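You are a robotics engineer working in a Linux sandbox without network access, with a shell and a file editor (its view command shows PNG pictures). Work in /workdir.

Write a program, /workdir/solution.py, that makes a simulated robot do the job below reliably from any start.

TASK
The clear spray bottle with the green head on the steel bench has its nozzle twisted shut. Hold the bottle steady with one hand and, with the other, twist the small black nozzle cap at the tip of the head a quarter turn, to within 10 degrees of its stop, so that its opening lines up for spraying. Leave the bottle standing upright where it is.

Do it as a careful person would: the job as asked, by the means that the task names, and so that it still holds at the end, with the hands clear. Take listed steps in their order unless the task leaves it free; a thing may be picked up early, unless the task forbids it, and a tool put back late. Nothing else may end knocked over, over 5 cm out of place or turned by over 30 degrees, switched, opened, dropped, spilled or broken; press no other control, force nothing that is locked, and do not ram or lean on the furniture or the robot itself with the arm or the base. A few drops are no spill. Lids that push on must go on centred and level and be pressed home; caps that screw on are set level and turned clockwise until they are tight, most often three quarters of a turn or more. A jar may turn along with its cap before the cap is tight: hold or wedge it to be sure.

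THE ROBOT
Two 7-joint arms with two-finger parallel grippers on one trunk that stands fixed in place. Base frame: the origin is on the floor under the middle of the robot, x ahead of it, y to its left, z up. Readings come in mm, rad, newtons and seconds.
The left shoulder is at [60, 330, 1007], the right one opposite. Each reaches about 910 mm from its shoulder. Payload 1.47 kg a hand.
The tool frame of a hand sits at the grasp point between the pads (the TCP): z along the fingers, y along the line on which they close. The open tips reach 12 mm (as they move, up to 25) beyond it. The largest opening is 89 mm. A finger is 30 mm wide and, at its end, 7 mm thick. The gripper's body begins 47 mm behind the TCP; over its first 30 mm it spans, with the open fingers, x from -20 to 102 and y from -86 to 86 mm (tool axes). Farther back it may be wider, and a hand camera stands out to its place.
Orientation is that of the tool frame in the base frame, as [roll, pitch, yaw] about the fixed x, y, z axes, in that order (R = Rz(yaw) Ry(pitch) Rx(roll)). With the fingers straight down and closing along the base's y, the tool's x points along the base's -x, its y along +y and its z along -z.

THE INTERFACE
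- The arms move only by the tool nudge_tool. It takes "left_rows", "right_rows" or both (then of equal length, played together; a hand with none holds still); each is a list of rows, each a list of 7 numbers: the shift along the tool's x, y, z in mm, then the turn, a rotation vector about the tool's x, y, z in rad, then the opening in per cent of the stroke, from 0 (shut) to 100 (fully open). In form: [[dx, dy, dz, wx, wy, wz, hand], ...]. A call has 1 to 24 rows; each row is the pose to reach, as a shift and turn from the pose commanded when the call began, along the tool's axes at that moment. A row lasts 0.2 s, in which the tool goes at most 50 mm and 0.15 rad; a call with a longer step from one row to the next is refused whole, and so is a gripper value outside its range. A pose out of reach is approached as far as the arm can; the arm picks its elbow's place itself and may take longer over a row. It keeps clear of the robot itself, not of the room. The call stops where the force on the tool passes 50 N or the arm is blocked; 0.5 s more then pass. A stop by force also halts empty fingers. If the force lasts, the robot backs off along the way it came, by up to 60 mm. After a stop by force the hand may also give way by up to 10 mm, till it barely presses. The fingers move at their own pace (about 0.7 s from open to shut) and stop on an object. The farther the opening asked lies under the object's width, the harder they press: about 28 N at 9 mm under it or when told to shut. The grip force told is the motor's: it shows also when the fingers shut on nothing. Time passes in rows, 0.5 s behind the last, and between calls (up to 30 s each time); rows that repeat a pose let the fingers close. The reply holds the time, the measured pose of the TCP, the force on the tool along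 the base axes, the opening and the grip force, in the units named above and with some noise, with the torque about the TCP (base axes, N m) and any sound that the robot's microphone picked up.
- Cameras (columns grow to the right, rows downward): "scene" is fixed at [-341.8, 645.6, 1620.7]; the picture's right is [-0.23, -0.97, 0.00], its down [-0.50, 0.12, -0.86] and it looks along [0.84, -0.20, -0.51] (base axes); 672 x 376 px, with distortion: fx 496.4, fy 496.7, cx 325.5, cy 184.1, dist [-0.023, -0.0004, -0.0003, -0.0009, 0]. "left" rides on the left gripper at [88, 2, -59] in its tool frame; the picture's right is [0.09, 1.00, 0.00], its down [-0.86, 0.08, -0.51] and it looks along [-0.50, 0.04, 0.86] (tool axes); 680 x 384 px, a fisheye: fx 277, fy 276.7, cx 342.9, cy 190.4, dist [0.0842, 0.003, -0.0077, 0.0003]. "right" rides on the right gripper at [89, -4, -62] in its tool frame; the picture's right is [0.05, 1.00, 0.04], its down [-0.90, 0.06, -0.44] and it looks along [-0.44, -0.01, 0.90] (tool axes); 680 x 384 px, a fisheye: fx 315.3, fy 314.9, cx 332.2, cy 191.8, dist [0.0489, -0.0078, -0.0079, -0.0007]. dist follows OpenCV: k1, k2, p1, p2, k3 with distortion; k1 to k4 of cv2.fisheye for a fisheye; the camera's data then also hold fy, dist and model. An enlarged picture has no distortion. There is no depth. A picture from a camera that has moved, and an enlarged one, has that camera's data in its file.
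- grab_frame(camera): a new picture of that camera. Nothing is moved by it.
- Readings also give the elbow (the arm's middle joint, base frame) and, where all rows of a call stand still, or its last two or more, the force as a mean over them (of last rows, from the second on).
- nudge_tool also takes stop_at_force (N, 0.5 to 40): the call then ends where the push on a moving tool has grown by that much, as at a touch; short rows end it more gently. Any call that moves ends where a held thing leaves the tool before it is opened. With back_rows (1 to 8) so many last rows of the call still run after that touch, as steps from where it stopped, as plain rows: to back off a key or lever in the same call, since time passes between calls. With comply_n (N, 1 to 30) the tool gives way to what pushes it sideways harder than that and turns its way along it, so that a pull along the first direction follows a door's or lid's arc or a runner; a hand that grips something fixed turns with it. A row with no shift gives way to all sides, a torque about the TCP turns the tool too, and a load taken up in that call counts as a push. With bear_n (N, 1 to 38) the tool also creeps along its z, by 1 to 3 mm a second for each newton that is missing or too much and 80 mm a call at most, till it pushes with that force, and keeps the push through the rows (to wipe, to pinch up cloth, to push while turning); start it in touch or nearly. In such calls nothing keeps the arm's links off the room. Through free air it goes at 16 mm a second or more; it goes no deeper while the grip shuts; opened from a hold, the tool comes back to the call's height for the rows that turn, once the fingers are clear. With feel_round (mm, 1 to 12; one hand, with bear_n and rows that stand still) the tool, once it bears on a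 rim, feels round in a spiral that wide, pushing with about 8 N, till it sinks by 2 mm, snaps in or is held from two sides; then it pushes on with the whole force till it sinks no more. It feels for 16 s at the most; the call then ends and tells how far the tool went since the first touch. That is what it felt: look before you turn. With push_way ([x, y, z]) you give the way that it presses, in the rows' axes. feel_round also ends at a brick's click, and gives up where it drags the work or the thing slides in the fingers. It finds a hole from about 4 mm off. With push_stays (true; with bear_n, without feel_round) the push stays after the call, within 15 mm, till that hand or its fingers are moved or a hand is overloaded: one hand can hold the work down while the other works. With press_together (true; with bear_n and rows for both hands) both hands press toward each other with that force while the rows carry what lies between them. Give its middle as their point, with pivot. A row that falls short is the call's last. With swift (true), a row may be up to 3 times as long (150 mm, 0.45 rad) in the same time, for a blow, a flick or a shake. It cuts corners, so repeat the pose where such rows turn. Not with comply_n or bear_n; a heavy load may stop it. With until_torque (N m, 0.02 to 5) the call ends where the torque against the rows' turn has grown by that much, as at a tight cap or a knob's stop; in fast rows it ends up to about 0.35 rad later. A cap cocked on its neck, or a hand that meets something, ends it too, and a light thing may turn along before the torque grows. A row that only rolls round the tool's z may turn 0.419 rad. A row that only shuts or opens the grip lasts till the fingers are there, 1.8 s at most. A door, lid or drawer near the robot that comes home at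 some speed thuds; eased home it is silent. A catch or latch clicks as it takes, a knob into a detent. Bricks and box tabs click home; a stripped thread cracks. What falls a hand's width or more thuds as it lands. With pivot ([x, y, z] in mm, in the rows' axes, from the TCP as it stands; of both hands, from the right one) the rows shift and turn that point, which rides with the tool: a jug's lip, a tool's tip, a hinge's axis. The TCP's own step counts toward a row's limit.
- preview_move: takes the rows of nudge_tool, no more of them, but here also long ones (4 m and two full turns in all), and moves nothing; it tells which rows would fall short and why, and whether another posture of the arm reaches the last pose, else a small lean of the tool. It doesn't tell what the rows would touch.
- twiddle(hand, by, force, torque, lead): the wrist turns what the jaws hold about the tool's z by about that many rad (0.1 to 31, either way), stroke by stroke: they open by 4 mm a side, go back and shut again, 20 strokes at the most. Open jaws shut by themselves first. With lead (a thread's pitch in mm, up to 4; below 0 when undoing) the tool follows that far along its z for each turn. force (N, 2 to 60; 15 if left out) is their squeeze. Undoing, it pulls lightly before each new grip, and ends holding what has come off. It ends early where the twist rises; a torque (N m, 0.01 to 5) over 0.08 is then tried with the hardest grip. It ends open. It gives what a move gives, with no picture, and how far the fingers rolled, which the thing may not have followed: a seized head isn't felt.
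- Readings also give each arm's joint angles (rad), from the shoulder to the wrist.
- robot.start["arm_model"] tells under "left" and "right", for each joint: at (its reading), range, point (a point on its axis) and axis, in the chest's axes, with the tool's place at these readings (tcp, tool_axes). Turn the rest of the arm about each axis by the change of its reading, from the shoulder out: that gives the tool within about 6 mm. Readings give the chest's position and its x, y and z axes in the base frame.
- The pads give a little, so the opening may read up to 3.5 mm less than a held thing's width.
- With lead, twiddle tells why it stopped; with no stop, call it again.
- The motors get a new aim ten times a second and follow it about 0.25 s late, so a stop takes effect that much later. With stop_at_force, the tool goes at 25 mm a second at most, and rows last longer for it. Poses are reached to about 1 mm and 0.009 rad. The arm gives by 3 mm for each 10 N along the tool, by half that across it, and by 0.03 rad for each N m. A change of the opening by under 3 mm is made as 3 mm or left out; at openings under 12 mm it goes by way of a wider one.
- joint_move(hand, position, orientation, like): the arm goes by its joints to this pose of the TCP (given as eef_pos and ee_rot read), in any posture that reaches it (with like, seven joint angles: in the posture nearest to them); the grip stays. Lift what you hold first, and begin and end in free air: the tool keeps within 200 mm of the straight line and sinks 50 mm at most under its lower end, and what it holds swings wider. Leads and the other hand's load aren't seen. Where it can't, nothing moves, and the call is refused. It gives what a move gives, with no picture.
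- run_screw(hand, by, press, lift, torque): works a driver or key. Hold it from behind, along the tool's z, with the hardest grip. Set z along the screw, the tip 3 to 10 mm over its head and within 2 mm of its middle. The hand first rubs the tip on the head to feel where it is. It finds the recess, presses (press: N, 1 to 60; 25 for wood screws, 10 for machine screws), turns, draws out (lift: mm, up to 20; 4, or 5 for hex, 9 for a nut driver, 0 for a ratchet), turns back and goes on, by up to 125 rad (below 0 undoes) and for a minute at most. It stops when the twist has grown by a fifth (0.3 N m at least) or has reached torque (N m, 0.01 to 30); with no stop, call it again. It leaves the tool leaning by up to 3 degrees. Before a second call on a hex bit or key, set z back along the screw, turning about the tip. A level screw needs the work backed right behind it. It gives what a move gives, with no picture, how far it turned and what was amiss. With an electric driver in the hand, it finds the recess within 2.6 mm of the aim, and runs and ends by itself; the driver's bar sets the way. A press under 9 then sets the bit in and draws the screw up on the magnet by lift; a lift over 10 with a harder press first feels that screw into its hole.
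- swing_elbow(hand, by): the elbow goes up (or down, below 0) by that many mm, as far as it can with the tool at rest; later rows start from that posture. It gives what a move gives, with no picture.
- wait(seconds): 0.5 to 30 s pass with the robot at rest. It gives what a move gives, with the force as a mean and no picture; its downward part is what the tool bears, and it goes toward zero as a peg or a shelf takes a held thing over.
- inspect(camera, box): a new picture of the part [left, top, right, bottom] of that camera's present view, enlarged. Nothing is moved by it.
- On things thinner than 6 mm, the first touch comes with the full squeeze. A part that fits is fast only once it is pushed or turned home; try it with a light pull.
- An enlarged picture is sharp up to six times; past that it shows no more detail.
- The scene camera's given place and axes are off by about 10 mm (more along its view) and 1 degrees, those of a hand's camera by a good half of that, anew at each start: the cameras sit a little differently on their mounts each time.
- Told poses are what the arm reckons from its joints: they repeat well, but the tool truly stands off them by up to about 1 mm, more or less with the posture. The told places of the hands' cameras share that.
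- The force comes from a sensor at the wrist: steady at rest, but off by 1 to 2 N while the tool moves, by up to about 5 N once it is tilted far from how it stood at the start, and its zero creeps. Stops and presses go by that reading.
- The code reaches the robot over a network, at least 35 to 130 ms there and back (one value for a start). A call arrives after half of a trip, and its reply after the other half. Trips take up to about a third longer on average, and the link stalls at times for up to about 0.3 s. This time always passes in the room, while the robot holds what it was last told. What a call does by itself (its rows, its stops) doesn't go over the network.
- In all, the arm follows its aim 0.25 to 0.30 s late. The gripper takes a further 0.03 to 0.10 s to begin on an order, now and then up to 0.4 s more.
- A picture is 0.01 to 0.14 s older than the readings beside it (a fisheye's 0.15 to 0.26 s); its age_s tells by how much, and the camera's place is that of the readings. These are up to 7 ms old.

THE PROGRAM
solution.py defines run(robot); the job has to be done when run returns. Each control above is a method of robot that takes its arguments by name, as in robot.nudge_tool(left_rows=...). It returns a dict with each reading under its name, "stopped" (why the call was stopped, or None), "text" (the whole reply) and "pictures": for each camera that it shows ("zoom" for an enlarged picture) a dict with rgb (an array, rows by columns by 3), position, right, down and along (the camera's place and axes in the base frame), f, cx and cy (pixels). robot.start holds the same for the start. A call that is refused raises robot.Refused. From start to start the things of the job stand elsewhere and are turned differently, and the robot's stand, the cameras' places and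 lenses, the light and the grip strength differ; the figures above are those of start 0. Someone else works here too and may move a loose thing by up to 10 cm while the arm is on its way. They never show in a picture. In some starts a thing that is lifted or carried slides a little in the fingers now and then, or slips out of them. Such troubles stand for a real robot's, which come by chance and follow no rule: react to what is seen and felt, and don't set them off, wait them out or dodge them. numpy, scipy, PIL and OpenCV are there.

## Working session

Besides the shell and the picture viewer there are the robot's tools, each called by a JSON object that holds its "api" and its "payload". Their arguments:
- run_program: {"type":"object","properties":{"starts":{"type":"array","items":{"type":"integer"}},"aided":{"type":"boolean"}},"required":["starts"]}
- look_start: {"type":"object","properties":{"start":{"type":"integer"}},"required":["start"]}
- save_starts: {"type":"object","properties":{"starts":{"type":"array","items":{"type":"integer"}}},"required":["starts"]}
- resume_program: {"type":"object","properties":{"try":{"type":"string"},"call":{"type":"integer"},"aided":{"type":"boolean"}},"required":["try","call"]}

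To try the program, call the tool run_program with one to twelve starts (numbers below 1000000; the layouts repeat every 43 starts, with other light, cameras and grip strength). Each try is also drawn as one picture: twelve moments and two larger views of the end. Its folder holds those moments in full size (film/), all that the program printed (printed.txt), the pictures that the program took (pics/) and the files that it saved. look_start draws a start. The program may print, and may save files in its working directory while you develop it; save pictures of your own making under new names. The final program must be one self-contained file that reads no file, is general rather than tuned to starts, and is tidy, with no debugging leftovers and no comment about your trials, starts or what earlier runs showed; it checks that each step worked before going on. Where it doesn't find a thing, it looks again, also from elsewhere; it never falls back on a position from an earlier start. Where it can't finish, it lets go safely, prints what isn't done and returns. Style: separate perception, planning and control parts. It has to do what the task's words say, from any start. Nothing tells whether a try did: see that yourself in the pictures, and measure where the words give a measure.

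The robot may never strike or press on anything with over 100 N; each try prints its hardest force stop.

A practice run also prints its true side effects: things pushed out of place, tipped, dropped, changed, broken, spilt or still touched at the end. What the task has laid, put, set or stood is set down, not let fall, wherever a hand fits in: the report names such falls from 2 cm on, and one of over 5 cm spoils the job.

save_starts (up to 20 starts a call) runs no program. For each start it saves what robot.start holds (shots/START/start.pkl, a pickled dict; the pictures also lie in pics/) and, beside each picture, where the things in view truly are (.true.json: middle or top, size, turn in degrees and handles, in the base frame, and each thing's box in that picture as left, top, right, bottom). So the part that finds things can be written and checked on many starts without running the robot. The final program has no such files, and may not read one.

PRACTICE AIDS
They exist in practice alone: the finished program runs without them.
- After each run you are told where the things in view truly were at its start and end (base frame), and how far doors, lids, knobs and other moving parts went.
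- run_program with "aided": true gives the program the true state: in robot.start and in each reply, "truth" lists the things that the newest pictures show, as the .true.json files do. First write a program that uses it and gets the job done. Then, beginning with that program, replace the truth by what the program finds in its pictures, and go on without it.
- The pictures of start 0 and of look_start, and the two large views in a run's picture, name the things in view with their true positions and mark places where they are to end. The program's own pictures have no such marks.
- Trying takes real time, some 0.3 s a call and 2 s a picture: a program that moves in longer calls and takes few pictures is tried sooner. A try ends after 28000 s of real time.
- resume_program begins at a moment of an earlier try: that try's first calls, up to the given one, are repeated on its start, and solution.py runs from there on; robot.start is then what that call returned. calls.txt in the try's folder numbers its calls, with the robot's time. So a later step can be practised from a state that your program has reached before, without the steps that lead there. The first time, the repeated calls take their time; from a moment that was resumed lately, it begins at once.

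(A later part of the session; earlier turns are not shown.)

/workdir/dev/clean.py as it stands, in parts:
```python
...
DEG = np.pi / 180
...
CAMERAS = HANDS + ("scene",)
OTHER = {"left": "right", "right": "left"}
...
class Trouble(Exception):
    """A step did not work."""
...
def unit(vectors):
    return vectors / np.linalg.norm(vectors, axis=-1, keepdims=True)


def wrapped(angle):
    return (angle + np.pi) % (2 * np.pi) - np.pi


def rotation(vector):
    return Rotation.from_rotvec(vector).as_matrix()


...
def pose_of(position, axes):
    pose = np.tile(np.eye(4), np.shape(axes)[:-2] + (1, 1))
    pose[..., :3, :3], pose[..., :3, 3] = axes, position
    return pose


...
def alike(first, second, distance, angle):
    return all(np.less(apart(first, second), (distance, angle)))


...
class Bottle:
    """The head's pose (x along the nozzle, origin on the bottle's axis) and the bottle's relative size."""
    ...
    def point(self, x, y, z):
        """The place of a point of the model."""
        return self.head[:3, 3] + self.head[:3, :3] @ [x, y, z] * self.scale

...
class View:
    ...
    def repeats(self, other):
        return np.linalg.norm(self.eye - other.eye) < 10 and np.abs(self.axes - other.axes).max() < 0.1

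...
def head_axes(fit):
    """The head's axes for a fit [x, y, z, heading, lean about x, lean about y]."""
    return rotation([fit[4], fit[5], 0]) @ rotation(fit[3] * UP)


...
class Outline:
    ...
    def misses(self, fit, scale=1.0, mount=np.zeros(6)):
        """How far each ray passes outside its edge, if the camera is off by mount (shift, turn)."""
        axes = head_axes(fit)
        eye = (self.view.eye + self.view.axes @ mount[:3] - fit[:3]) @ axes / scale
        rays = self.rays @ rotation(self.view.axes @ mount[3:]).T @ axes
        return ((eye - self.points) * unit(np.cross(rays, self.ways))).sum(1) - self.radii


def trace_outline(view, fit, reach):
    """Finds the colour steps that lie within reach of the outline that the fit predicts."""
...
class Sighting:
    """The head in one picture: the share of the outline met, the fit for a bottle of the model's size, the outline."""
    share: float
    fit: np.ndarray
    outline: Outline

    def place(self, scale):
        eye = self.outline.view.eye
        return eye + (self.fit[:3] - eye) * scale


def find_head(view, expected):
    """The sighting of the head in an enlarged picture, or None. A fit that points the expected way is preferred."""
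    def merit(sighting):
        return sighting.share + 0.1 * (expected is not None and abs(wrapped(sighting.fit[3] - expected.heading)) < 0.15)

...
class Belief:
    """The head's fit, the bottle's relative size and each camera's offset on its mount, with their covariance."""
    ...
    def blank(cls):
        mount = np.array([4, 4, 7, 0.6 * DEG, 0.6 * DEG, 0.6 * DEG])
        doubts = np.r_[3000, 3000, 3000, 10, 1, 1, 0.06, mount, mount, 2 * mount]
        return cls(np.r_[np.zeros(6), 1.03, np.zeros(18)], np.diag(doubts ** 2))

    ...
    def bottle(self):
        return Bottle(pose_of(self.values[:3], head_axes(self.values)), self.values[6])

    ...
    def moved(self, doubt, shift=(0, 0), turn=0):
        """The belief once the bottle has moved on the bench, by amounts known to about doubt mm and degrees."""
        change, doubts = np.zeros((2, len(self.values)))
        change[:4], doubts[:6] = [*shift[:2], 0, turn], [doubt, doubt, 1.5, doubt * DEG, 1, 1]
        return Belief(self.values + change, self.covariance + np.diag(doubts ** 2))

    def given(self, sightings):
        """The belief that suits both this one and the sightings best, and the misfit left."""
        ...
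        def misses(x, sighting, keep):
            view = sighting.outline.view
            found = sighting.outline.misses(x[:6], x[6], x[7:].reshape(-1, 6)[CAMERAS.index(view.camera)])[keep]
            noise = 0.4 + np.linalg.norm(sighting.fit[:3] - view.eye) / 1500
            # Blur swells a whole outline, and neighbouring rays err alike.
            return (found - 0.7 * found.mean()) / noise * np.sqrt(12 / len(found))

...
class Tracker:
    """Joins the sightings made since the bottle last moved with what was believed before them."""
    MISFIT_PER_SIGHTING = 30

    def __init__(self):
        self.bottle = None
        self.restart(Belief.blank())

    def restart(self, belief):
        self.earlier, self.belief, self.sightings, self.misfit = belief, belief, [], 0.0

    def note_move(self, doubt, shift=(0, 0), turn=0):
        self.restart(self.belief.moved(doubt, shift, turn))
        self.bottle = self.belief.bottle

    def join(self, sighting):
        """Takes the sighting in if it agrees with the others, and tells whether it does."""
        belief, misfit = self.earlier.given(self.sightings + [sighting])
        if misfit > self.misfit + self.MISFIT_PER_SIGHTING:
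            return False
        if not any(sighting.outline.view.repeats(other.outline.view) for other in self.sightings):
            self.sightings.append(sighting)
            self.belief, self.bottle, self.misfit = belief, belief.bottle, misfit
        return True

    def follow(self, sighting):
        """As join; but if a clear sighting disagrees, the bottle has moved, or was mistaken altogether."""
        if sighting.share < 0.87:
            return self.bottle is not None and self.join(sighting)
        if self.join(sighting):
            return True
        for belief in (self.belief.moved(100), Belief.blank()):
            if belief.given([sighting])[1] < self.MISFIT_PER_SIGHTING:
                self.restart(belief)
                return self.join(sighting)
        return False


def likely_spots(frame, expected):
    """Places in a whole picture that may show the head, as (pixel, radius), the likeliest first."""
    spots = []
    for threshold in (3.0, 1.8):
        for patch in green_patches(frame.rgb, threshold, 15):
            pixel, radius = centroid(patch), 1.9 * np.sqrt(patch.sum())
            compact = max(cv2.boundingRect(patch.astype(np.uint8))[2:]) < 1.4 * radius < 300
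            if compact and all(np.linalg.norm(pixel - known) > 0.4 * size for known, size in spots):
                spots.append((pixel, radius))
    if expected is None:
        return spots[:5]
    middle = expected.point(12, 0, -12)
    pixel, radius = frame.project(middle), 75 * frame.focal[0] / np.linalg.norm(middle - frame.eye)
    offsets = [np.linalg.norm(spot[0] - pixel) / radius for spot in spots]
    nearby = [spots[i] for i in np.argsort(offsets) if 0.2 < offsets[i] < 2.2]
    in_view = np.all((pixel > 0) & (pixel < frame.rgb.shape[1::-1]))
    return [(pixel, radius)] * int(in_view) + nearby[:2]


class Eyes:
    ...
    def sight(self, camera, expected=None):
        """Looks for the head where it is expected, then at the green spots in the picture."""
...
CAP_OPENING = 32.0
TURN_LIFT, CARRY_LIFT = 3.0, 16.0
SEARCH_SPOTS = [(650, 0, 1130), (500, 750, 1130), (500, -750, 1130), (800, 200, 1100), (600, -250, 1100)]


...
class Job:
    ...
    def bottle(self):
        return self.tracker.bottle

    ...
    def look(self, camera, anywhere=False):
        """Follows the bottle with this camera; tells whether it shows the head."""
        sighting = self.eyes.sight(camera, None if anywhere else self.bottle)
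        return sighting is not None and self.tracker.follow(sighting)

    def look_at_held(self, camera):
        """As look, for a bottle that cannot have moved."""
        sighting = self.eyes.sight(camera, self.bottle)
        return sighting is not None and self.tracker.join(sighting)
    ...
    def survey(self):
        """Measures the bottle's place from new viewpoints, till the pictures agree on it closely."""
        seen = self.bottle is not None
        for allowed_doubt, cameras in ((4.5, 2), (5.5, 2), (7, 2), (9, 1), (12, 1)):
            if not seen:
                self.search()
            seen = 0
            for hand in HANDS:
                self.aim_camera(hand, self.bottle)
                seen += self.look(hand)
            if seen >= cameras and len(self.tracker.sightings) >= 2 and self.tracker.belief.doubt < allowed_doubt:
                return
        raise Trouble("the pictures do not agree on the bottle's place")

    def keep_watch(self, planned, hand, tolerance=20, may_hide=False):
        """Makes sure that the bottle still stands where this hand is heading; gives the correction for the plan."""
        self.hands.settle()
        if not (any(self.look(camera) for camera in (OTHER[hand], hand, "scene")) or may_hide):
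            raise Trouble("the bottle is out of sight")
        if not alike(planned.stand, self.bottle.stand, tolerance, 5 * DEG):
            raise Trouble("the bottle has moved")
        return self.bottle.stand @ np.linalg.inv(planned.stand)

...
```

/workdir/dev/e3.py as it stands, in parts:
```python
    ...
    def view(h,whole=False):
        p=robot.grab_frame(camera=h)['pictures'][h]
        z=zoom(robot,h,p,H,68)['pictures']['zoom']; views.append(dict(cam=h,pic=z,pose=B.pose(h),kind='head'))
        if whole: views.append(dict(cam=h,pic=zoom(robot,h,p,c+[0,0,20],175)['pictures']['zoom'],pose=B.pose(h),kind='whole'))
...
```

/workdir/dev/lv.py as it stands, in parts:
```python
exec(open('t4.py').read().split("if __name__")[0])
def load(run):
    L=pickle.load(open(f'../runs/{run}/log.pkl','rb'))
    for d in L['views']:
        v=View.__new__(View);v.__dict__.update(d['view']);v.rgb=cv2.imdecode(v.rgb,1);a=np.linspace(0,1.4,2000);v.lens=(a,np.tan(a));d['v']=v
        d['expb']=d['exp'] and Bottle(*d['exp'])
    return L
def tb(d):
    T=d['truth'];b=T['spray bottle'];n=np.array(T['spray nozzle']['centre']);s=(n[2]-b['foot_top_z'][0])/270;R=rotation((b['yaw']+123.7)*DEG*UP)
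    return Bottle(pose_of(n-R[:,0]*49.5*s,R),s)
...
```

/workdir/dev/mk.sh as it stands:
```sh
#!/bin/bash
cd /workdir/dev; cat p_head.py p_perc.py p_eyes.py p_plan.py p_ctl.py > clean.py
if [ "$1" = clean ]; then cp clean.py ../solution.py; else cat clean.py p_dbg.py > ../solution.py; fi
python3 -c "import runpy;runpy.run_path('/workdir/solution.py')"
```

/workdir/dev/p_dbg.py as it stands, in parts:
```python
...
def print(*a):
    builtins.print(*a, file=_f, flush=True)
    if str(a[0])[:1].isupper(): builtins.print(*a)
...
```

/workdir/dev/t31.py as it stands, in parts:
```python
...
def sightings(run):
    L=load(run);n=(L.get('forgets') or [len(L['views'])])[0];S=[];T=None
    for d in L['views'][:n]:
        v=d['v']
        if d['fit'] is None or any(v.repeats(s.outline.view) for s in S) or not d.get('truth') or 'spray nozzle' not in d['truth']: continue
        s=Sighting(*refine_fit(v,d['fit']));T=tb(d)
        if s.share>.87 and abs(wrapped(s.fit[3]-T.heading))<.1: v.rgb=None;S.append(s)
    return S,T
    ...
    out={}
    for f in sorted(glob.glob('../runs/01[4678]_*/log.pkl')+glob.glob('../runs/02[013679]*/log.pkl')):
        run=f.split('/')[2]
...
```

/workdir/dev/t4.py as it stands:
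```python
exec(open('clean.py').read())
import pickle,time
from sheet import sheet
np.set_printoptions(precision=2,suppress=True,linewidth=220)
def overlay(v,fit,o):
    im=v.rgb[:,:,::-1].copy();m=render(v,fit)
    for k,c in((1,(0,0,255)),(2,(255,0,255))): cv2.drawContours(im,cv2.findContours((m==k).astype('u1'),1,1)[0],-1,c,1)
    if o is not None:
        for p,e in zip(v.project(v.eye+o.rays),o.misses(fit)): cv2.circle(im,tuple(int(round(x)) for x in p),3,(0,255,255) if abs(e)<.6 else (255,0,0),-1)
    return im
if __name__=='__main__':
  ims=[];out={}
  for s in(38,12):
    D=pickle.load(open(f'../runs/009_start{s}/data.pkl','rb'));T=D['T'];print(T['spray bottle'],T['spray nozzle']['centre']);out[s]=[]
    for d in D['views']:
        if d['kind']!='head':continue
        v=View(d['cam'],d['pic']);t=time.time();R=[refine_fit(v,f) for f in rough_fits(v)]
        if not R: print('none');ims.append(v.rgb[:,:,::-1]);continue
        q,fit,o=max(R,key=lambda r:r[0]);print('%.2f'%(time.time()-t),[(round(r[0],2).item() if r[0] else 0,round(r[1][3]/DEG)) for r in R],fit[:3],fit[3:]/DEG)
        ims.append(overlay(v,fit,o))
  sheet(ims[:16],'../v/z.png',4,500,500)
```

```bash
cd /workdir/dev && cat > t34.py <<'E'
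exec(open('lv.py').read().split("\nif __name__")[0])
import glob,re
out={}
for f in sorted(glob.glob('../runs/02[013679]*/log.pkl')):
    run=f.split('/')[2];txt=open(f.replace('log.pkl','dbg.txt')).read().split('   forget')[0]
    sh={int(a):float(b) for a,b in re.findall(r'view (\d+) \w+ d\d+ share ([\d.]+)',txt)}
    if not any(s<.87 for s in sh.values()): continue
    L=load(run);S=[]
    for i,s0 in sh.items():
        d=L['views'][i];v=d['v']
        o=trace_outline(v,d['fit'],1.5)
        if o is None: continue
        v.rgb=None;S.append((i,d['tag'],Sighting(s0,d['fit'],o)))
        if 'spray nozzle' in d['truth']: T=tb(d)
    out[run]=(S,T)
pickle.dump(out,open('sight2.pkl','wb'));print(len(out))
E
python3 t34.py
cat > t35.py <<'E'
exec(open('lv.py').read().split("\nif __name__")[0])
D=pickle.load(open('sight2.pkl','rb'))
for run,(S,T) in D.items():
    C=[s for i,t,s in S if s.share>=.87 and abs(wrapped(s.fit[3]-T.heading))<.1][:10]
    m=np.array([5,5,7,.6*DEG,.6*DEG,.6*DEG]);B=Belief(np.r_[T.head[:3,3],T.heading,0,0,T.scale,np.zeros(18)],np.diag(np.r_[.8,.8,.8,.5*DEG,.001,.001,.004,m,m,2*m]**2))
    b,mis=B.given(C);x=b.values;seen=[]
    for i,t,s in S:
        v=s.outline.view
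        if s.share<.87 and not any(v.repeats(o) for o in seen):
            seen.append(v)
            mt=x[7:].reshape(3,6)[CAMERAS.index(v.camera)]
            eye=v.eye+v.axes@mt[:3];R=rotation(v.axes@mt[3:])
            pm=Bottle(pose_of(s.fit[:3],head_axes(s.fit)),1.).point(20,0,-5)
            d=R@(pm-v.eye)*T.scale;tr=T.point(20,0,-5)-eye
            print(run,i,t,v.camera,'n same cam',sum(c.outline.view.camera==v.camera for c in C),'share',s.share,'d %.0f dist err %.1f%% bearing err %.1f mm hd err %.1f'%(np.linalg.norm(tr),100*(np.linalg.norm(d)/np.linalg.norm(tr)-1),np.linalg.norm(np.cross(unit(d),tr)),wrapped(s.fit[3]-T.heading)/DEG))
E
python3 t35.py
```

```text
22
020_start49 4 travel left n same cam 4 share 0.85 d 790 dist err -4.5% bearing err 1.2 mm hd err -6.3
020_start65 8 travel right n same cam 4 share 0.69 d 590 dist err 41.0% bearing err 5.4 mm hd err -0.9
020_start67 3 travel right n same cam 1 share 0.86 d 457 dist err 3.0% bearing err 1.7 mm hd err -1.9
021_start74 18 travel left n same cam 6 share 0.77 d 539 dist err -4.8% bearing err 0.7 mm hd err -0.9
021_start75 5 travel left n same cam 7 share 0.78 d 416 dist err -2.1% bearing err 2.6 mm hd err -2.3
021_start78 1 travel right n same cam 1 share 0.79 d 598 dist err 23.9% bearing err 6.5 mm hd err -1.8
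021_start84 0 travel left n same cam 8 share 0.8 d 420 dist err 25.1% bearing err 3.5 mm hd err 2.3
023_start151 3 travel right n same cam 1 share 0.84 d 726 dist err 2.1% bearing err 4.0 mm hd err 0.7
023_start92 2 travel left n same cam 7 share 0.81 d 779 dist err 0.4% bearing err 3.6 mm hd err 8.0
026_start172 20 travel scene n same cam 1 share 0.86 d 969 dist err -1.5% bearing err 0.9 mm hd err 0.6
026_start176 11 travel left n same cam 8 share 0.83 d 860 dist err 1.2% bearing err 0.7 mm hd err 0.2
026_start195 7 travel right n same cam 6 share 0.84 d 628 dist err -6.3% bearing err 1.7 mm hd err -3.7
026_start215 10 travel right n same cam 7 share 0.77 d 1176 dist err 1.0% bearing err 2.6 mm hd err -0.7
026_start258 15 travel right n same cam 6 share 0.77 d 1363 dist err 2.0% bearing err 1.1 mm hd err 0.5
026_start301 13 travel right n same cam 6 share 0.71 d 1173 dist err 1.1% bearing err 1.7 mm hd err 0.2
026_start344 11 travel right n same cam 6 share 0.76 d 1360 dist err 7.1% bearing err 0.8 mm hd err -3.8
027_start129 20 travel right n same cam 6 share 0.8 d 1175 dist err -48.3% bearing err 228.1 mm hd err -149.7
027_start172 14 travel right n same cam 6 share 0.73 d 1173 dist err 1.0% bearing err 1.2 mm hd err 0.4
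027_start222 5 travel right n same cam 3 share 0.81 d 846 dist err -7.8% bearing err 3.1 mm hd err -6.5
027_start238 10 travel right n same cam 6 share 0.85 d 783 dist err -7.7% bearing err 3.3 mm hd err -4.0
027_start473 16 travel right n same cam 6 share 0.82 d 1175 dist err 2.0% bearing err 1.3 mm hd err 2.0
027_start473 20 travel left n same cam 3 share 0.86 d 259 dist err 7.5% bearing err 0.1 mm hd err -8.3
029_start1040 3 travel left n same cam 5 share 0.74 d 569 dist err -10.2% bearing err 26.9 mm hd err -2.5
```

```bash
cd /workdir/dev && cp p_eyes.py p_eyes.bak28 && cp p_ctl.py p_ctl.bak28 && python3 - <<'E'
s=open('p_eyes.py').read()
def rep(a,b):
    global s
    assert s.count(a)==1,a
    s=s.replace(a,b)
rep('''    outline: Outline

    def place''','''    outline: Outline

    @property
    def clear(self):
        return self.share >= 0.87

    @property
    def distance(self):
        return np.linalg.norm(self.fit[:3] - self.outline.view.eye)

    def place''')
rep('''            view = sighting.outline.view
            found = sighting.outline.misses(x[:6], x[6], x[7:].reshape(-1, 6)[CAMERAS.index(view.camera)])[keep]
            noise = 0.4 + np.linalg.norm(sighting.fit[:3] - view.eye) / 1500
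''','''            mount = x[7:].reshape(-1, 6)[CAMERAS.index(sighting.outline.view.camera)]
            found = sighting.outline.misses(x[:6], x[6], mount)[keep]
            noise = 0.4 + sighting.distance / 1500
''')
rep('mount = np.array([4, 4, 7,','mount = np.array([4.5, 4.5, 7,')
rep('''    MISFIT_PER_SIGHTING = 30

    def __init__(self):
        self.bottle = None
''','''    MISFIT_PER_SIGHTING, CLOSE_UP = 30, 230

    def __init__(self):
        self.bottle, self.conflicts = None, 0
''')
a=s.index('    def join(self, sighting):');b=s.index('def likely_spots')
s=s[:a]+'''    def join(self, sighting):
        """Tells whether the sighting agrees with the others. If so, a new one that is clear or close up is taken in."""
        belief, misfit = self.earlier.given(self.sightings + [sighting])
        if misfit > self.misfit + self.MISFIT_PER_SIGHTING:
            self.conflicts += sighting.clear
            return False
        new = not any(sighting.outline.view.repeats(other.outline.view) for other in self.sightings)
        if new and (sighting.clear or sighting.distance < self.CLOSE_UP):
            self.sightings.append(sighting)
            self.belief, self.bottle, self.misfit = belief, belief.bottle, misfit
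        return True

    def follow(self, sighting):
        """As join; but if a clear sighting disagrees, the bottle has moved. After two such, all is measured anew."""
        if not sighting.clear:
            return self.bottle is not None and self.join(sighting)
        if self.conflicts < 2 and self.join(sighting):
            return True
        for belief, conflicts in ((self.belief.moved(100), self.conflicts), (Belief.blank(), 0)):
            if conflicts < 2 and belief.given([sighting])[1] < self.MISFIT_PER_SIGHTING:
                self.conflicts = conflicts
                self.restart(belief)
                return self.join(sighting)
        return False


'''+s[b:]
open('p_eyes.py','w').write(s)
s=open('p_ctl.py').read()
rep('''        """Follows the bottle with this camera; tells whether it shows the head."""
        sighting = self.eyes.sight(camera, None if anywhere else self.bottle)
        return sighting is not None and self.tracker.follow(sighting)

    def look_at_held(self, camera):
        """As look, for a bottle that cannot have moved."""
''','''        """Follows the bottle with this camera; gives the sighting of its head, or None."""
        sighting = self.eyes.sight(camera, None if anywhere else self.bottle)
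        return sighting if sighting and self.tracker.follow(sighting) else None

    def look_at_held(self, camera):
        """Measures a bottle that cannot have moved; tells whether this camera shows its head."""
''')
rep('seen += self.look(hand)','seen += self.look(hand) is not None')
rep('(9, 1), (12, 1))','(9, 1), (MOST_DOUBT, 1))')
rep('TURN_LIFT, CARRY_LIFT = 3.0, 16.0\n','TURN_LIFT, CARRY_LIFT = 3.0, 16.0\nMOST_DOUBT = 12.0\n')
rep('''        if not (any(self.look(camera) for camera in (OTHER[hand], hand, "scene")) or may_hide):
            raise Trouble("the bottle is out of sight")
        if not alike(planned.stand, self.bottle.stand, tolerance, 5 * DEG):
            raise Trouble("the bottle has moved")
''','''        sighting = None
        for camera in (OTHER[hand], hand, "scene"):
            if not (sighting and sighting.clear):
                sighting = self.look(camera) or sighting
        if not (sighting or may_hide):
            raise Trouble("the bottle is out of sight")
        if self.tracker.belief.doubt > MOST_DOUBT or not alike(planned.stand, self.bottle.stand, tolerance, 5 * DEG):
            raise Trouble("the bottle is not seen where it was")
''')
open('p_ctl.py','w').write(s)
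E
./mk.sh; awk 'length>120' clean.py; cat p_fake.py
```

```text
# FAKE: makes the program believe, for a while, that the bottle stands elsewhere
_hft = Job.hold_for_twist; _look = Job.look; FAKE = {}
def hold_for_twist(self):
    if not FAKE:
        rng = np.random.default_rng(int(self.bottle.foot[0] * 100))
        r = self.planner().holds()[0]; d = unit(r.course[2][:3, 2] * [1, 1, 0])
        shift = -rotation(rng.uniform(-70, 70) * DEG * UP) @ d * rng.uniform(40, 100)
        self.tracker.note_move(1, shift[:2], rng.uniform(-10, 10) * DEG)
        FAKE.update(until=rng.choice([250, 160, 100, 30]), hand=None)
        print('FAKE', shift, FAKE)
    return _hft(self)
def look(self, camera, anywhere=False):
    if FAKE and FAKE['until']:
        if min(self.bottle.distances([self.hands.pose(h)[:3, 3] for h in HANDS])) > FAKE['until']: return True
        FAKE['until'] = 0
    return _look(self, camera, anywhere)
Job.hold_for_twist = hold_for_twist; Job.look = look
```

{"api": "run_program", "payload": {"starts": [1040,151,78,84,92,65,222,74,195,215], "aided": true}}

```text
start 1040: the program ran to its end; ended at 145 s after 157 calls; force stops 0; side effects: none; picture: runs/030_start1040/film.png
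truly, at the start (base frame, mm): spray bottle middle [559.0, -30.0, 1041.0], turned -8.0 degrees; spray nozzle middle [535.0, 20.0, 1209.0], turned to 0.0 degrees (shut 0.0, open 90.0); spray head middle [556.0, -25.0, 1186.0], turned -8.0 degrees; spray trigger middle [543.0, 3.0, 1178.0], turned to -0.0 degrees (shut 0.0, open 20.0)
truly, at the end (base frame, mm): spray bottle middle [559.0, -30.0, 1041.0], turned -8.0 degrees; spray nozzle middle [535.0, 19.0, 1209.0], turned to 89.8 degrees (shut 0.0, open 90.0); spray head middle [557.0, -25.0, 1186.0], turned -8.0 degrees; spray trigger middle [543.0, 3.0, 1178.0], turned to -0.0 degrees (shut 0.0, open 20.0)
truly, parts that move: spray nozzle turns from 0 (shut) to 90 (open) degrees: 0 at the start, 0 to 89.8 on the way, 89.8 at the end; spray trigger turns from 0 (shut) to 20 (open) degrees: -0 at the start, -0 to -0 on the way, -0 at the end; dryer start button slides from 0 (shut) to 4 (open) mm: -0 at the start, -0 to -0 on the way, -0 at the end
TWISTED 90.3 True

start 151: the program ran to its end; ended at 140 s after 156 calls; force stops 0; side effects: none; picture: runs/030_start151/film.png
truly, at the start (base frame, mm): spray bottle middle [812.0, 40.0, 1005.0], turned 78.0 degrees; spray nozzle middle [763.0, 20.0, 1167.0], turned to 0.0 degrees (shut 0.0, open 90.0)
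truly, at the end (base frame, mm): spray bottle middle [812.0, 41.0, 1005.0], turned 79.0 degrees; spray nozzle middle [763.0, 21.0, 1167.0], turned to 89.9 degrees (shut 0.0, open 90.0); spray trigger middle [780.0, 28.0, 1136.0], turned to -0.0 degrees (shut 0.0, open 20.0); spray head middle [807.0, 39.0, 1144.0], turned 79.0 degrees
truly, parts that move: spray nozzle turns from 0 (shut) to 90 (open) degrees: 0 at the start, 0 to 89.9 on the way, 89.9 at the end; spray trigger turns from 0 (shut) to 20 (open) degrees: -0 at the start, -0 to -0 on the way, -0 at the end; dryer start button slides from 0 (shut) to 4 (open) mm: -0 at the start, -0 to -0 on the way, -0 at the end; steel bench drawer slides from 0 (shut) to 630 (open) mm: 0 at the start, 0 to 0 on the way, 0 at the end
TWISTED 90.5 True

start 78: the program ran to its end; ended at 167 s after 197 calls; force stops 0; side effects: none; picture: runs/030_start78/film.png
truly, at the start (base frame, mm): spray bottle middle [741.0, 159.0, 920.0], turned 80.0 degrees; spray nozzle middle [697.0, 139.0, 1067.0], turned to 0.0 degrees (shut 0.0, open 90.0)
truly, at the end (base frame, mm): spray bottle middle [741.0, 159.0, 920.0], turned 79.0 degrees; spray nozzle middle [697.0, 139.0, 1067.0], turned to 90.0 degrees (shut 0.0, open 90.0); spray trigger middle [712.0, 146.0, 1039.0], turned to -0.0 degrees (shut 0.0, open 20.0); spray head middle [737.0, 157.0, 1047.0], turned 79.0 degrees
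truly, parts that move: spray nozzle turns from 0 (shut) to 90 (open) degrees: 0 at the start, 0 to 90 on the way, 90 at the end; spray trigger turns from 0 (shut) to 20 (open) degrees: -0 at the start, -0 to -0 on the way, -0 at the end; steel bench drawer slides from 0 (shut) to 570 (open) mm: 0 at the start, 0 to 0 on the way, 0 at the end
TWISTED 90.0 True

start 84: the program ran to its end; ended at 182 s after 182 calls; force stops 0; side effects: none; picture: runs/030_start84/film.png
truly, at the start (base frame, mm): spray bottle middle [587.0, -13.0, 1012.0], turned 17.0 degrees; spray nozzle middle [545.0, 21.0, 1175.0], turned to 0.0 degrees (shut 0.0, open 90.0); spray trigger middle [559.0, 10.0, 1145.0], turned to -0.0 degrees (shut 0.0, open 20.0); spray head middle [582.0, -9.0, 1153.0], turned 17.0 degrees
truly, at the end (base frame, mm): spray bottle middle [587.0, -13.0, 1012.0], turned 16.0 degrees; spray nozzle middle [545.0, 21.0, 1175.0], turned to 89.9 degrees (shut 0.0, open 90.0); spray trigger middle [559.0, 10.0, 1145.0], turned to -0.0 degrees (shut 0.0, open 20.0); spray head middle [582.0, -9.0, 1153.0], turned 16.0 degrees
truly, parts that move: spray nozzle turns from 0 (shut) to 90 (open) degrees: 0 at the start, 0 to 89.9 on the way, 89.9 at the end; spray trigger turns from 0 (shut) to 20 (open) degrees: -0 at the start, -0 to -0 on the way, -0 at the end; dryer start button slides from 0 (shut) to 4 (open) mm: -0 at the start, -0 to -0 on the way, -0 at the end
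TWISTED 90.7 True

start 92: the program ran to its end; ended at 130 s after 139 calls; force stops 0; side effects: none; picture: runs/030_start92/film.png
truly, at the start (base frame, mm): spray bottle middle [824.0, -81.0, 938.0], turned 57.0 degrees; spray nozzle middle [774.0, -82.0, 1089.0], turned to 0.0 degrees (shut 0.0, open 90.0)
truly, at the end (base frame, mm): spray bottle middle [824.0, -79.0, 938.0], turned 57.0 degrees; spray nozzle middle [774.0, -81.0, 1089.0], turned to 90.0 degrees (shut 0.0, open 90.0)
truly, parts that move: spray nozzle turns from 0 (shut) to 90 (open) degrees: 0 at the start, 0 to 90 on the way, 90 at the end; dryer start button slides from 0 (shut) to 4 (open) mm: -0 at the start, -0 to -0 on the way, -0 at the end; spray trigger turns from 0 (shut) to 20 (open) degrees: -0 at the start, -0 to -0 on the way, -0 at the end; steel bench drawer slides from 0 (shut) to 588 (open) mm: 0 at the start, 0 to 0 on the way, 0 at the end
TWISTED 90.2 True

start 65: the program ran to its end; ended at 288 s after 321 calls; force stops 0; side effects: none; picture: runs/030_start65/film.png
truly, at the start (base frame, mm): spray bottle middle [812.0, 40.0, 1005.0], turned 78.0 degrees; spray nozzle middle [763.0, 20.0, 1167.0], turned to 0.0 degrees (shut 0.0, open 90.0)
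truly, at the end (base frame, mm): spray bottle middle [816.0, 44.0, 1005.0], turned 73.0 degrees; spray nozzle middle [765.0, 29.0, 1167.0], turned to 89.9 degrees (shut 0.0, open 90.0); spray trigger middle [782.0, 34.0, 1136.0], turned to -0.0 degrees (shut 0.0, open 20.0); spray head middle [811.0, 43.0, 1144.0], turned 73.0 degrees
truly, parts that move: spray nozzle turns from 0 (shut) to 90 (open) degrees: 0 at the start, 0 to 89.9 on the way, 89.9 at the end; spray trigger turns from 0 (shut) to 20 (open) degrees: -0 at the start, -0 to -0 on the way, -0 at the end; dryer start button slides from 0 (shut) to 4 (open) mm: -0 at the start, -0 to -0 on the way, -0 at the end; steel bench drawer slides from 0 (shut) to 630 (open) mm: 0 at the start, 0 to 0 on the way, 0 at the end
TWISTED 90.4 True

start 222: the program ran to its end; ended at 292 s after 316 calls; force stops 0; side effects: none; picture: runs/030_start222/film.png
truly, at the start (base frame, mm): spray bottle middle [781.0, 124.0, 917.0], turned -43.0 degrees; spray nozzle middle [789.0, 172.0, 1064.0], turned to 0.0 degrees (shut 0.0, open 90.0)
truly, at the end (base frame, mm): spray bottle middle [781.0, 125.0, 917.0], turned -43.0 degrees; spray nozzle middle [789.0, 172.0, 1064.0], turned to 90.0 degrees (shut 0.0, open 90.0); dryer start button middle [635.0, -687.0, 1121.0], slid to -0.0 (shut 0.0, open 4.0); clean paper cup middle [835.0, -374.0, 1310.0], turned -52.0 degrees
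truly, parts that move: spray nozzle turns from 0 (shut) to 90 (open) degrees: 0 at the start, 0 to 90 on the way, 90 at the end; dryer start button slides from 0 (shut) to 4 (open) mm: -0 at the start, -0 to -0 on the way, -0 at the end; spray trigger turns from 0 (shut) to 20 (open) degrees: -0 at the start, -0 to -0 on the way, -0 at the end; steel bench drawer slides from 0 (shut) to 569 (open) mm: 0 at the start, 0 to 0 on the way, 0 at the end
TWISTED 90.7 True

start 74: the program ran to its end; ended at 132 s after 140 calls; force stops 0; side effects: none; picture: runs/030_start74/film.png
truly, at the start (base frame, mm): spray bottle middle [749.0, -25.0, 929.0], turned 75.0 degrees; spray nozzle middle [703.0, -41.0, 1077.0], turned to 0.0 degrees (shut 0.0, open 90.0); spray trigger middle [719.0, -36.0, 1049.0], turned to -0.0 degrees (shut 0.0, open 20.0); spray head middle [745.0, -27.0, 1056.0], turned 75.0 degrees
truly, at the end (base frame, mm): spray bottle middle [749.0, -25.0, 929.0], turned 75.0 degrees; spray nozzle middle [703.0, -41.0, 1077.0], turned to 90.0 degrees (shut 0.0, open 90.0); spray trigger middle [719.0, -35.0, 1049.0], turned to -0.0 degrees (shut 0.0, open 20.0); spray head middle [744.0, -26.0, 1056.0], turned 75.0 degrees
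truly, parts that move: spray nozzle turns from 0 (shut) to 90 (open) degrees: 0 at the start, 0 to 90 on the way, 90 at the end; spray trigger turns from 0 (shut) to 20 (open) degrees: -0 at the start, -0 to -0 on the way, -0 at the end; dryer start button slides from 0 (shut) to 4 (open) mm: -0 at the start, -0 to -0 on the way, -0 at the end; steel bench drawer slides from 0 (shut) to 573 (open) mm: 0 at the start, 0 to 0 on the way, 0 at the end
TWISTED 90.6 True

start 195: the program ran to its end; ended at 309 s after 315 calls; force stops 0; side effects: none; picture: runs/030_start195/film.png
truly, at the start (base frame, mm): spray bottle middle [769.0, 75.0, 948.0], turned -60.0 degrees; spray nozzle middle [791.0, 120.0, 1099.0], turned to 0.0 degrees (shut 0.0, open 90.0)
truly, at the end (base frame, mm): spray bottle middle [765.0, 76.0, 948.0], turned -60.0 degrees; spray nozzle middle [787.0, 121.0, 1099.0], turned to 90.0 degrees (shut 0.0, open 90.0); clean paper cup middle [864.0, -382.0, 1351.0], turned -51.0 degrees
truly, parts that move: spray nozzle turns from 0 (shut) to 90 (open) degrees: 0 at the start, 0 to 90 on the way, 90 at the end; spray trigger turns from 0 (shut) to 20 (open) degrees: -0 at the start, -0 to -0 on the way, -0 at the end; steel bench drawer slides from 0 (shut) to 588 (open) mm: 0 at the start, 0 to 0 on the way, 0 at the end; dryer start button slides from 0 (shut) to 4 (open) mm: -0 at the start, -0 to -0 on the way, -0 at the end
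TWISTED 90.6 True

start 215: the program ran to its end; ended at 533 s after 658 calls; force stops 0; side effects: none; picture: runs/030_start215/film.png
truly, at the start (base frame, mm): spray bottle middle [525.0, 857.0, 939.0], turned 106.0 degrees; spray nozzle middle [493.0, 819.0, 1089.0], turned to 0.0 degrees (shut 0.0, open 90.0)
truly, at the end (base frame, mm): spray bottle middle [529.0, 864.0, 939.0], turned 106.0 degrees; spray nozzle middle [497.0, 826.0, 1089.0], turned to 90.0 degrees (shut 0.0, open 90.0)
truly, parts that move: spray nozzle turns from 0 (shut) to 90 (open) degrees: 0 at the start, 0 to 90 on the way, 90 at the end; spray trigger turns from 0 (shut) to 20 (open) degrees: -0 at the start, -0 to -0 on the way, -0 at the end; pump bottle of dish soap pump slides from 0 (shut) to 13 (open) mm: -0 at the start, -0 to -0 on the way, -0 at the end; steel bench drawer slides from 0 (shut) to 585 (open) mm: 0 at the start, 0 to 0 on the way, 0 at the end
TWISTED 91.5 True
Trying again: the bottle slipped in the fingers.
Trying again: the bottle slipped in the fingers.
Trying again: the bottle slipped in the fingers.
```

```bash
cd /workdir && grep -v -e '^> travel' -e TRAVEL -e '   follow' -e swing_ runs/030_start65/dbg.txt | cut -c1-190
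```

```text
> survey
   view 0 left d499 share 0.95 hd 202.5
   locate n1 [ 783.89   46.57 1199.75] hd -159.1 lean 0.6 s 1.030 misfit 2.4 sd 36.4 ERR [ 21.69 -17.26  32.55] true hd -158 tilt 0 now 0.0
   view 1 right d534 share 1.00 hd 202.8
   locate n2 [ 805.74   40.45 1183.34] hd -157.5 lean 1.0 s 1.051 misfit 4.2 sd 16.7 ERR [ 4.42 -2.51 15.57] true hd -158 tilt 0 now 0.0
   view 2 left d635 share 0.99 hd 203.3
   locate n3 [ 815.17   39.15 1167.59] hd -157.6 lean 0.4 s 1.085 misfit 10.3 sd 9.5 ERR [-1.81  2.16  0.16] true hd -158 tilt 0 now 0.0
   view 3 right d695 share 0.97 hd 202.7
   locate n4 [ 814.     39.82 1167.42] hd -157.5 lean 0.4 s 1.078 misfit 11.8 sd 4.0 ERR [-1.33  1.25  0.08] true hd -158 tilt 0 now 0.0
  HOLDS 0.0s []
  WORKPLACE 3.5s [ 814.     39.82 1167.42] -177.4576922261193
> move_bottle
> take_hold
   view 4 left d636 share 0.99 hd 203.6
   locate n5 [ 814.04   39.82 1167.4 ] hd -157.5 lean 0.3 s 1.081 misfit 12.7 sd 4.0 ERR [-1.23  1.25  0.12] true hd -158 tilt 0 now 0.0
   view 5 left d636 share 0.99 hd 203.6
   locate n5 [ 814.06   39.83 1167.39] hd -157.5 lean 0.3 s 1.081 misfit 12.7 sd 4.0 ERR [-1.26  1.25  0.1 ] true hd -158 tilt 0 now 0.0
   view 6 left d635 share 0.99 hd 203.4
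   locate n5 [ 814.05   39.82 1167.4 ] hd -157.5 lean 0.3 s 1.081 misfit 12.7 sd 4.0 ERR [-1.25  1.25  0.11] true hd -158 tilt 0 now 0.0
   view 7 left d636 share 0.99 hd 203.7
   locate n5 [ 814.05   39.83 1167.39] hd -157.5 lean 0.3 s 1.081 misfit 12.8 sd 4.0 ERR [-1.24  1.25  0.1 ] true hd -158 tilt 0 now 0.0
   view 8 left d636 share 0.99 hd 203.6
   locate n5 [ 814.05   39.82 1167.4 ] hd -157.5 lean 0.3 s 1.081 misfit 12.7 sd 4.0 ERR [-1.25  1.25  0.11] true hd -158 tilt 0 now 0.0
   view 9 left d635 share 0.99 hd 203.5
   locate n5 [ 814.05   39.82 1167.4 ] hd -157.5 lean 0.3 s 1.081 misfit 12.6 sd 4.0 ERR [-1.24  1.25  0.11] true hd -158 tilt 0 now 0.0
   view 10 left d635 share 0.99 hd 203.5
   locate n5 [ 814.03   39.82 1167.4 ] hd -157.5 lean 0.3 s 1.081 misfit 12.6 sd 4.0 ERR [-1.22  1.25  0.11] true hd -158 tilt 0 now 0.0
   view 11 left d636 share 1.00 hd 204.1
   locate n5 [ 813.99   39.83 1167.4 ] hd -157.4 lean 0.3 s 1.082 misfit 12.6 sd 4.0 ERR [-1.15  1.25  0.1 ] true hd -158 tilt 0 now 0.0
   grip right t 63.1 [810.0, 28.7, 1024.0] F [3.5, 2.7, 1.9] Fo [0.0, -0.8, 2.7] tw 0.01 op 58.8 0.1  q [ 0.47  1.03 -0.51  0.93  1.96  1.15 -1.82] 
   grip right t 64.6 [809.9, 28.8, 1024.1] F [3.0, 2.7, 2.2] Fo [0.0, -0.8, 2.5] tw 0.03 op 48.8 0.1  q [ 0.47  1.03 -0.51  0.93  1.96  1.15 -1.82] 
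   grip right t 66.6 [809.6, 28.6, 1024.2] F [2.8, 2.5, 4.3] Fo [-0.1, -0.7, 2.6] tw 0.00 op 45.6 16.2  q [ 0.47  1.03 -0.5   0.93  1.96  1.15 -1.82] 
   forget
> carry
   lower right t 72.5 [806.9, 31.3, 1024.2] F [2.7, 2.8, 0.7] Fo [0.1, -0.9, 2.9] tw -0.01 op 45.6 16.4  q [ 0.7   0.84 -0.53  1.24  2.19  0.74 -1.99] 
   forget
> let_go
   grip right t 73.9 [806.3, 30.6, 1024.1] F [2.8, 3.0, 2.2] Fo [0.0, -0.8, 2.9] tw 0.02 op 58.0 0.0  q [ 0.7   0.84 -0.53  1.25  2.19  0.74 -1.99] 
   grip right t 75.5 [806.3, 30.6, 1024.1] F [2.9, 3.1, 2.3] Fo [0.1, -0.9, 2.9] tw 0.02 op 88.8 0.0  q [ 0.7   0.84 -0.53  1.25  2.19  0.74 -1.99] 
   forget
> survey
   view 12 left d494 share 0.95 hd 181.6
   locate n1 [ 814.5    41.   1167.31] hd -178.8 lean 0.2 s 1.079 misfit 0.5 sd 6.7 ERR [-0.1   0.12  0.19] true hd -179 tilt 0 now 0.0
   view 13 right d529 share 1.00 hd 181.7
   locate n2 [ 814.65   41.07 1167.41] hd -178.5 lean 0.3 s 1.075 misfit 1.8 sd 4.6 ERR [-0.45  0.37  0.17] true hd -179 tilt 0 now 0.0
   view 14 left d642 share 1.00 hd 183.1
   locate n3 [ 816.48   41.18 1166.94] hd -178.4 lean 0.1 s 1.075 misfit 2.9 sd 2.9 ERR [-2.26  0.41 -0.18] true hd -179 tilt 0 now 0.0
   view 15 right d701 share 0.97 hd 179.8
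   locate n4 [ 816.72   41.11 1166.81] hd -178.4 lean 0.1 s 1.077 misfit 3.9 sd 2.8 ERR [-2.4   0.46 -0.23] true hd -179 tilt 0 now 0.0
  HOLDS 3.4s [('right', 0.77, 'dip 10 up 1 turn 0')]
> take_hold
   view 16 left d639 share 0.99 hd 182.6
   locate n5 [ 816.81   41.13 1166.8 ] hd -178.4 lean 0.1 s 1.078 misfit 4.5 sd 2.7 ERR [-2.47  0.46 -0.22] true hd -179 tilt 0 now 0.0
   view 17 left d643 share 1.00 hd 183.2
   locate n5 [ 816.74   41.11 1166.81] hd -178.4 lean 0.1 s 1.078 misfit 4.5 sd 2.7 ERR [-2.39  0.49 -0.21] true hd -179 tilt 0 now 0.0
   view 18 left d641 share 1.00 hd 183.0
   locate n5 [ 816.75   41.11 1166.81] hd -178.4 lean 0.1 s 1.078 misfit 4.5 sd 2.7 ERR [-2.4   0.48 -0.21] true hd -179 tilt 0 now 0.0
   view 19 left d640 share 0.99 hd 182.8
   locate n5 [ 816.73   41.11 1166.81] hd -178.4 lean 0.1 s 1.078 misfit 4.5 sd 2.7 ERR [-2.39  0.48 -0.21] true hd -179 tilt 0 now 0.0
   view 20 left d640 share 0.99 hd 182.7
   locate n5 [ 816.79   41.12 1166.81] hd -178.4 lean 0.1 s 1.078 misfit 4.6 sd 2.7 ERR [-2.44  0.47 -0.2 ] true hd -179 tilt 0 now 0.0
   view 21 left d638 share 0.99 hd 182.5
   locate n5 [ 816.8    41.13 1166.8 ] hd -178.4 lean 0.1 s 1.078 misfit 4.5 sd 2.7 ERR [-2.47  0.45 -0.22] true hd -179 tilt 0 now 0.0
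   view 22 left d639 share 0.99 hd 182.5
   locate n5 [ 816.78   41.13 1166.81] hd -178.4 lean 0.1 s 1.077 misfit 4.5 sd 2.7 ERR [-2.45  0.45 -0.2 ] true hd -179 tilt 0 now 0.0
   view 23 left d639 share 0.99 hd 182.6
   locate n5 [ 816.79   41.13 1166.81] hd -178.4 lean 0.1 s 1.077 misfit 4.5 sd 2.7 ERR [-2.47  0.45 -0.21] true hd -179 tilt 0 now 0.0
   grip right t 141.4 [810.4, 31.6, 1023.3] F [2.6, 2.7, 2.3] Fo [0.6, -0.8, 2.2] tw 0.01 op 58.8 0.2  q [ 0.71  0.94 -0.7   1.17  2.19  0.96 -1.88] 
   grip right t 142.8 [810.3, 31.7, 1023.4] F [2.2, 3.0, 2.2] Fo [0.7, -0.8, 2.3] tw 0.03 op 48.8 0.5  q [ 0.71  0.94 -0.7   1.17  2.19  0.96 -1.88] 
   grip right t 144.2 [810.3, 31.5, 1023.5] F [2.3, 2.7, 2.1] Fo [0.5, -0.7, 2.1] tw 0.02 op 44.4 15.0  q [ 0.71  0.94 -0.7   1.17  2.19  0.96 -1.88] 
   forget
> carry
> twist_cap
> face_cap
   view 24 left d649 share 0.99 hd 183.3
   locate n1 [ 819.69   40.03 1167.51] hd -178.2 lean 0.4 s 1.076 misfit 1.4 sd 4.5 ERR [-1.46 -0.27 -0.11] true hd -179 tilt 1 now 0.0
   grip left t 146.9 [382.5, 413.1, 1322.3] F [0.1, -0.9, 2.7] Fo [2.4, 2.7, 2.1] tw 0.03 op 32.4 0.0  q [ 0.21 -1.1  -0.67  2.48  1.27  0.92 -1.69] 
   view 25 left d196 share 0.93 hd 182.0
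   locate n2 [ 819.41   39.38 1167.59] hd -178.2 lean 0.5 s 1.072 misfit 6.6 sd 2.5 ERR [-1.36  0.32  0.09] true hd -179 tilt 1 now 0.0
   view 26 left d186 share 0.95 hd 182.1
   locate n3 [ 819.61   39.88 1166.96] hd -178.3 lean 0.6 s 1.069 misfit 10.2 sd 1.6 ERR [-1.71 -0.23 -0.47] true hd -179 tilt 1 now 0.0
   view 27 left d175 share 0.95 hd -178.7
   locate n4 [ 820.16   39.69 1166.64] hd -178.6 lean 0.5 s 1.069 misfit 13.2 sd 1.5 ERR [-2.3  -0.36 -0.85] true hd -179 tilt 1 now 0.0
   grip left t 169.0 [746.2, 37.7, 1167.2] F [2.0, 0.0, 3.1] Fo [2.9, 2.6, 2.5] tw 0.02 op 16.4 27.0  q [-0.38  0.64  1.19  1.65 -2.37  0.98  1.92] 
> turn_to_stop
   roll left t 177.4 [746.3, 37.2, 1167.1] F [1.7, -0.6, 3.3] Fo [3.4, 3.5, 1.5] tw 0.01 op 16.4 27.6  q [-0.21  0.49  0.91  1.62 -2.28  0.85  0.59] 
   roll left t 180.8 [746.5, 37.5, 1167.1] F [1.4, -0.5, 3.3] Fo [2.9, 3.4, 2.5] tw -0.00 op 16.4 26.8 stopped in row 15 (left hand): the torque grew by the amount asked; th q [-0.18  0.48  
TWISTED 90.4 True
> leave_cap
> let_go
   grip left t 182.2 [746.4, 37.4, 1167.1] F [1.7, -0.4, 3.3] Fo [2.5, 3.4, 2.2] tw 0.01 op 28.4 0.0  q [-0.18  0.48  0.88  1.62 -2.27  0.84  0.45] 
   grip left t 183.4 [746.4, 37.4, 1167.1] F [1.6, -0.4, 3.1] Fo [2.5, 3.4, 2.4] tw 0.01 op 32.4 0.0  q [-0.18  0.48  0.88  1.62 -2.27  0.84  0.45] 
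   forget
   grip left t 194.5 [419.7, 113.1, 1346.0] F [2.1, -0.6, 3.5] Fo [2.5, 3.4, 2.0] tw 0.02 op 88.8 0.1  q [ 0.01 -0.9   0.44  2.33 -1.19  0.37  1.97] 
> carry
> leave_bottle
> let_go
   grip right t 196.1 [810.3, 31.5, 1023.6] F [2.5, 3.2, 1.8] Fo [2.2, -0.7, 3.4] tw 0.02 op 56.8 0.0  q [ 0.71  0.94 -0.7   1.17  2.19  0.96 -1.88] 
   grip right t 197.7 [810.3, 31.4, 1023.6] F [2.5, 3.1, 1.9] Fo [2.2, -0.6, 3.5] tw 0.02 op 88.8 0.1  q [ 0.71  0.94 -0.7   1.17  2.19  0.96 -1.88] 
   forget
> survey
   view 28 left d643 share 0.99 hd 181.2
   locate n1 [ 816.53   35.2  1166.8 ] hd -178.5 lean 0.0 s 1.069 misfit 1.3 sd 5.0 ERR [-2.48  6.23 -0.2 ] true hd -179 tilt 0 now 89.9
   view 29 right d701 share 0.99 hd 179.5
   locate n2 [ 813.93   37.57 1167.77] hd -178.9 lean 0.1 s 1.071 misfit 2.5 sd 1.7 ERR [0.12 3.41 0.83] true hd -179 tilt 0 now 89.9
> move_bottle
> take_hold
   view 30 left d643 share 0.99 hd 181.3
   locate n3 [ 813.95   37.56 1167.77] hd -178.9 lean 0.1 s 1.071 misfit 3.1 sd 1.7 ERR [0.12 3.46 0.86] true hd -179 tilt 0 now 89.9
   view 31 left d645 share 0.99 hd 181.4
   locate n3 [ 813.96   37.58 1167.76] hd -178.9 lean 0.1 s 1.071 misfit 3.1 sd 1.7 ERR [0.1  3.44 0.85] true hd -179 tilt 0 now 89.9
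   view 32 left d643 share 0.99 hd 181.3
   locate n3 [ 813.92   37.56 1167.77] hd -178.9 lean 0.2 s 1.071 misfit 3.1 sd 1.7 ERR [0.15 3.46 0.86] true hd -179 tilt 0 now 89.9
   view 33 left d643 share 0.99 hd 181.3
   locate n3 [ 813.98   37.58 1167.76] hd -178.9 lean 0.2 s 1.071 misfit 3.1 sd 1.7 ERR [0.09 3.43 0.85] true hd -179 tilt 0 now 89.9
   view 34 left d644 share 0.99 hd 181.4
   locate n3 [ 813.96   37.57 1167.76] hd -178.9 lean 0.1 s 1.071 misfit 3.1 sd 1.7 ERR [0.1  3.44 0.85] true hd -179 tilt 0 now 89.9
   view 35 left d644 share 0.99 hd 181.3
   locate n3 [ 813.94   37.58 1167.76] hd -178.9 lean 0.2 s 1.071 misfit 3.1 sd 1.7 ERR [0.12 3.42 0.85] true hd -179 tilt 0 now 89.9
   view 36 left d643 share 0.99 hd 181.0
   locate n3 [ 814.02   37.59 1167.75] hd -179.0 lean 0.2 s 1.071 misfit 3.2 sd 1.7 ERR [0.04 3.37 0.85] true hd -179 tilt 0 now 89.9
   view 37 left d645 share 0.99 hd 181.4
   locate n3 [ 813.98   37.6  1167.75] hd -178.9 lean 0.2 s 1.071 misfit 3.1 sd 1.7 ERR [0.08 3.41 0.85] true hd -179 tilt 0 now 89.9
   grip right t 253.8 [806.3, 28.8, 1024.7] F [2.5, 3.2, 1.9] Fo [1.5, -0.3, 2.2] tw 0.01 op 58.8 0.0  q [ 0.66  0.82 -0.45  1.25  2.17  0.69 -2.02] 
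   grip right t 255.2 [806.1, 28.9, 1024.8] F [2.4, 3.4, 2.2] Fo [1.6, -0.3, 2.1] tw 0.02 op 48.8 0.1  q [ 0.66  0.82 -0.45  1.25  2.17  0.69 -2.02] 
   grip right t 257.1 [806.1, 28.8, 1024.9] F [2.5, 3.1, 1.9] Fo [1.5, -0.4, 2.2] tw -0.01 op 45.2 15.4  q [ 0.66  0.82 -0.45  1.25  2.17  0.69 -2.02] 
   forget
> carry
   lower right t 264.4 [810.3, 29.6, 1029.0] F [3.3, 2.8, 1.8] Fo [1.5, -0.3, 2.3] tw -0.02 op 43.6 13.6 stopped in row 5 (right hand): the force on the tool changed by as muc q [ 0.45  1.02
   forget
> let_go
   grip right t 266.6 [809.9, 28.7, 1027.0] F [2.4, 2.8, 1.1] Fo [1.5, -0.2, 2.0] tw 0.01 op 56.0 0.0  q [ 0.45  1.01 -0.44  0.93  1.91  1.12 -1.83] 
   grip right t 268.2 [810.4, 29.6, 1027.6] F [2.7, 3.2, 1.2] Fo [1.4, -0.2, 2.2] tw 0.00 op 88.8 0.0  q [ 0.45  1.02 -0.44  0.92  1.91  1.12 -1.83] 
   forget
> survey
   view 38 left d499 share 1.00 hd 197.5
   locate n1 [ 816.54   42.21 1167.04] hd -163.1 lean 0.2 s 1.071 misfit 1.3 sd 5.2 ERR [-0.17  2.34  0.14] true hd -163 tilt 0 now 89.9
   view 39 right d569 share 0.97 hd 197.3
   locate n2 [ 815.18   42.55 1167.91] hd -162.8 lean 0.2 s 1.069 misfit 2.0 sd 2.0 ERR [0.99 1.91 0.92] true hd -163 tilt 0 now 89.9
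> leave_bottle
> check_bottle
   view 40 left d498 share 1.00 hd 197.5
   locate n3 [ 815.09   42.57 1167.89] hd -162.9 lean 0.3 s 1.069 misfit 2.9 sd 1.9 ERR [1.03 1.77 0.93] true hd -163 tilt 0 now 89.9
   view 41 right d570 share 0.97 hd 197.2
   locate n3 [ 815.17   42.56 1167.91] hd -162.7 lean 0.2 s 1.069 misfit 2.5 sd 1.9 ERR [1.   1.94 0.91] true hd -163 tilt 0 now 89.9
```

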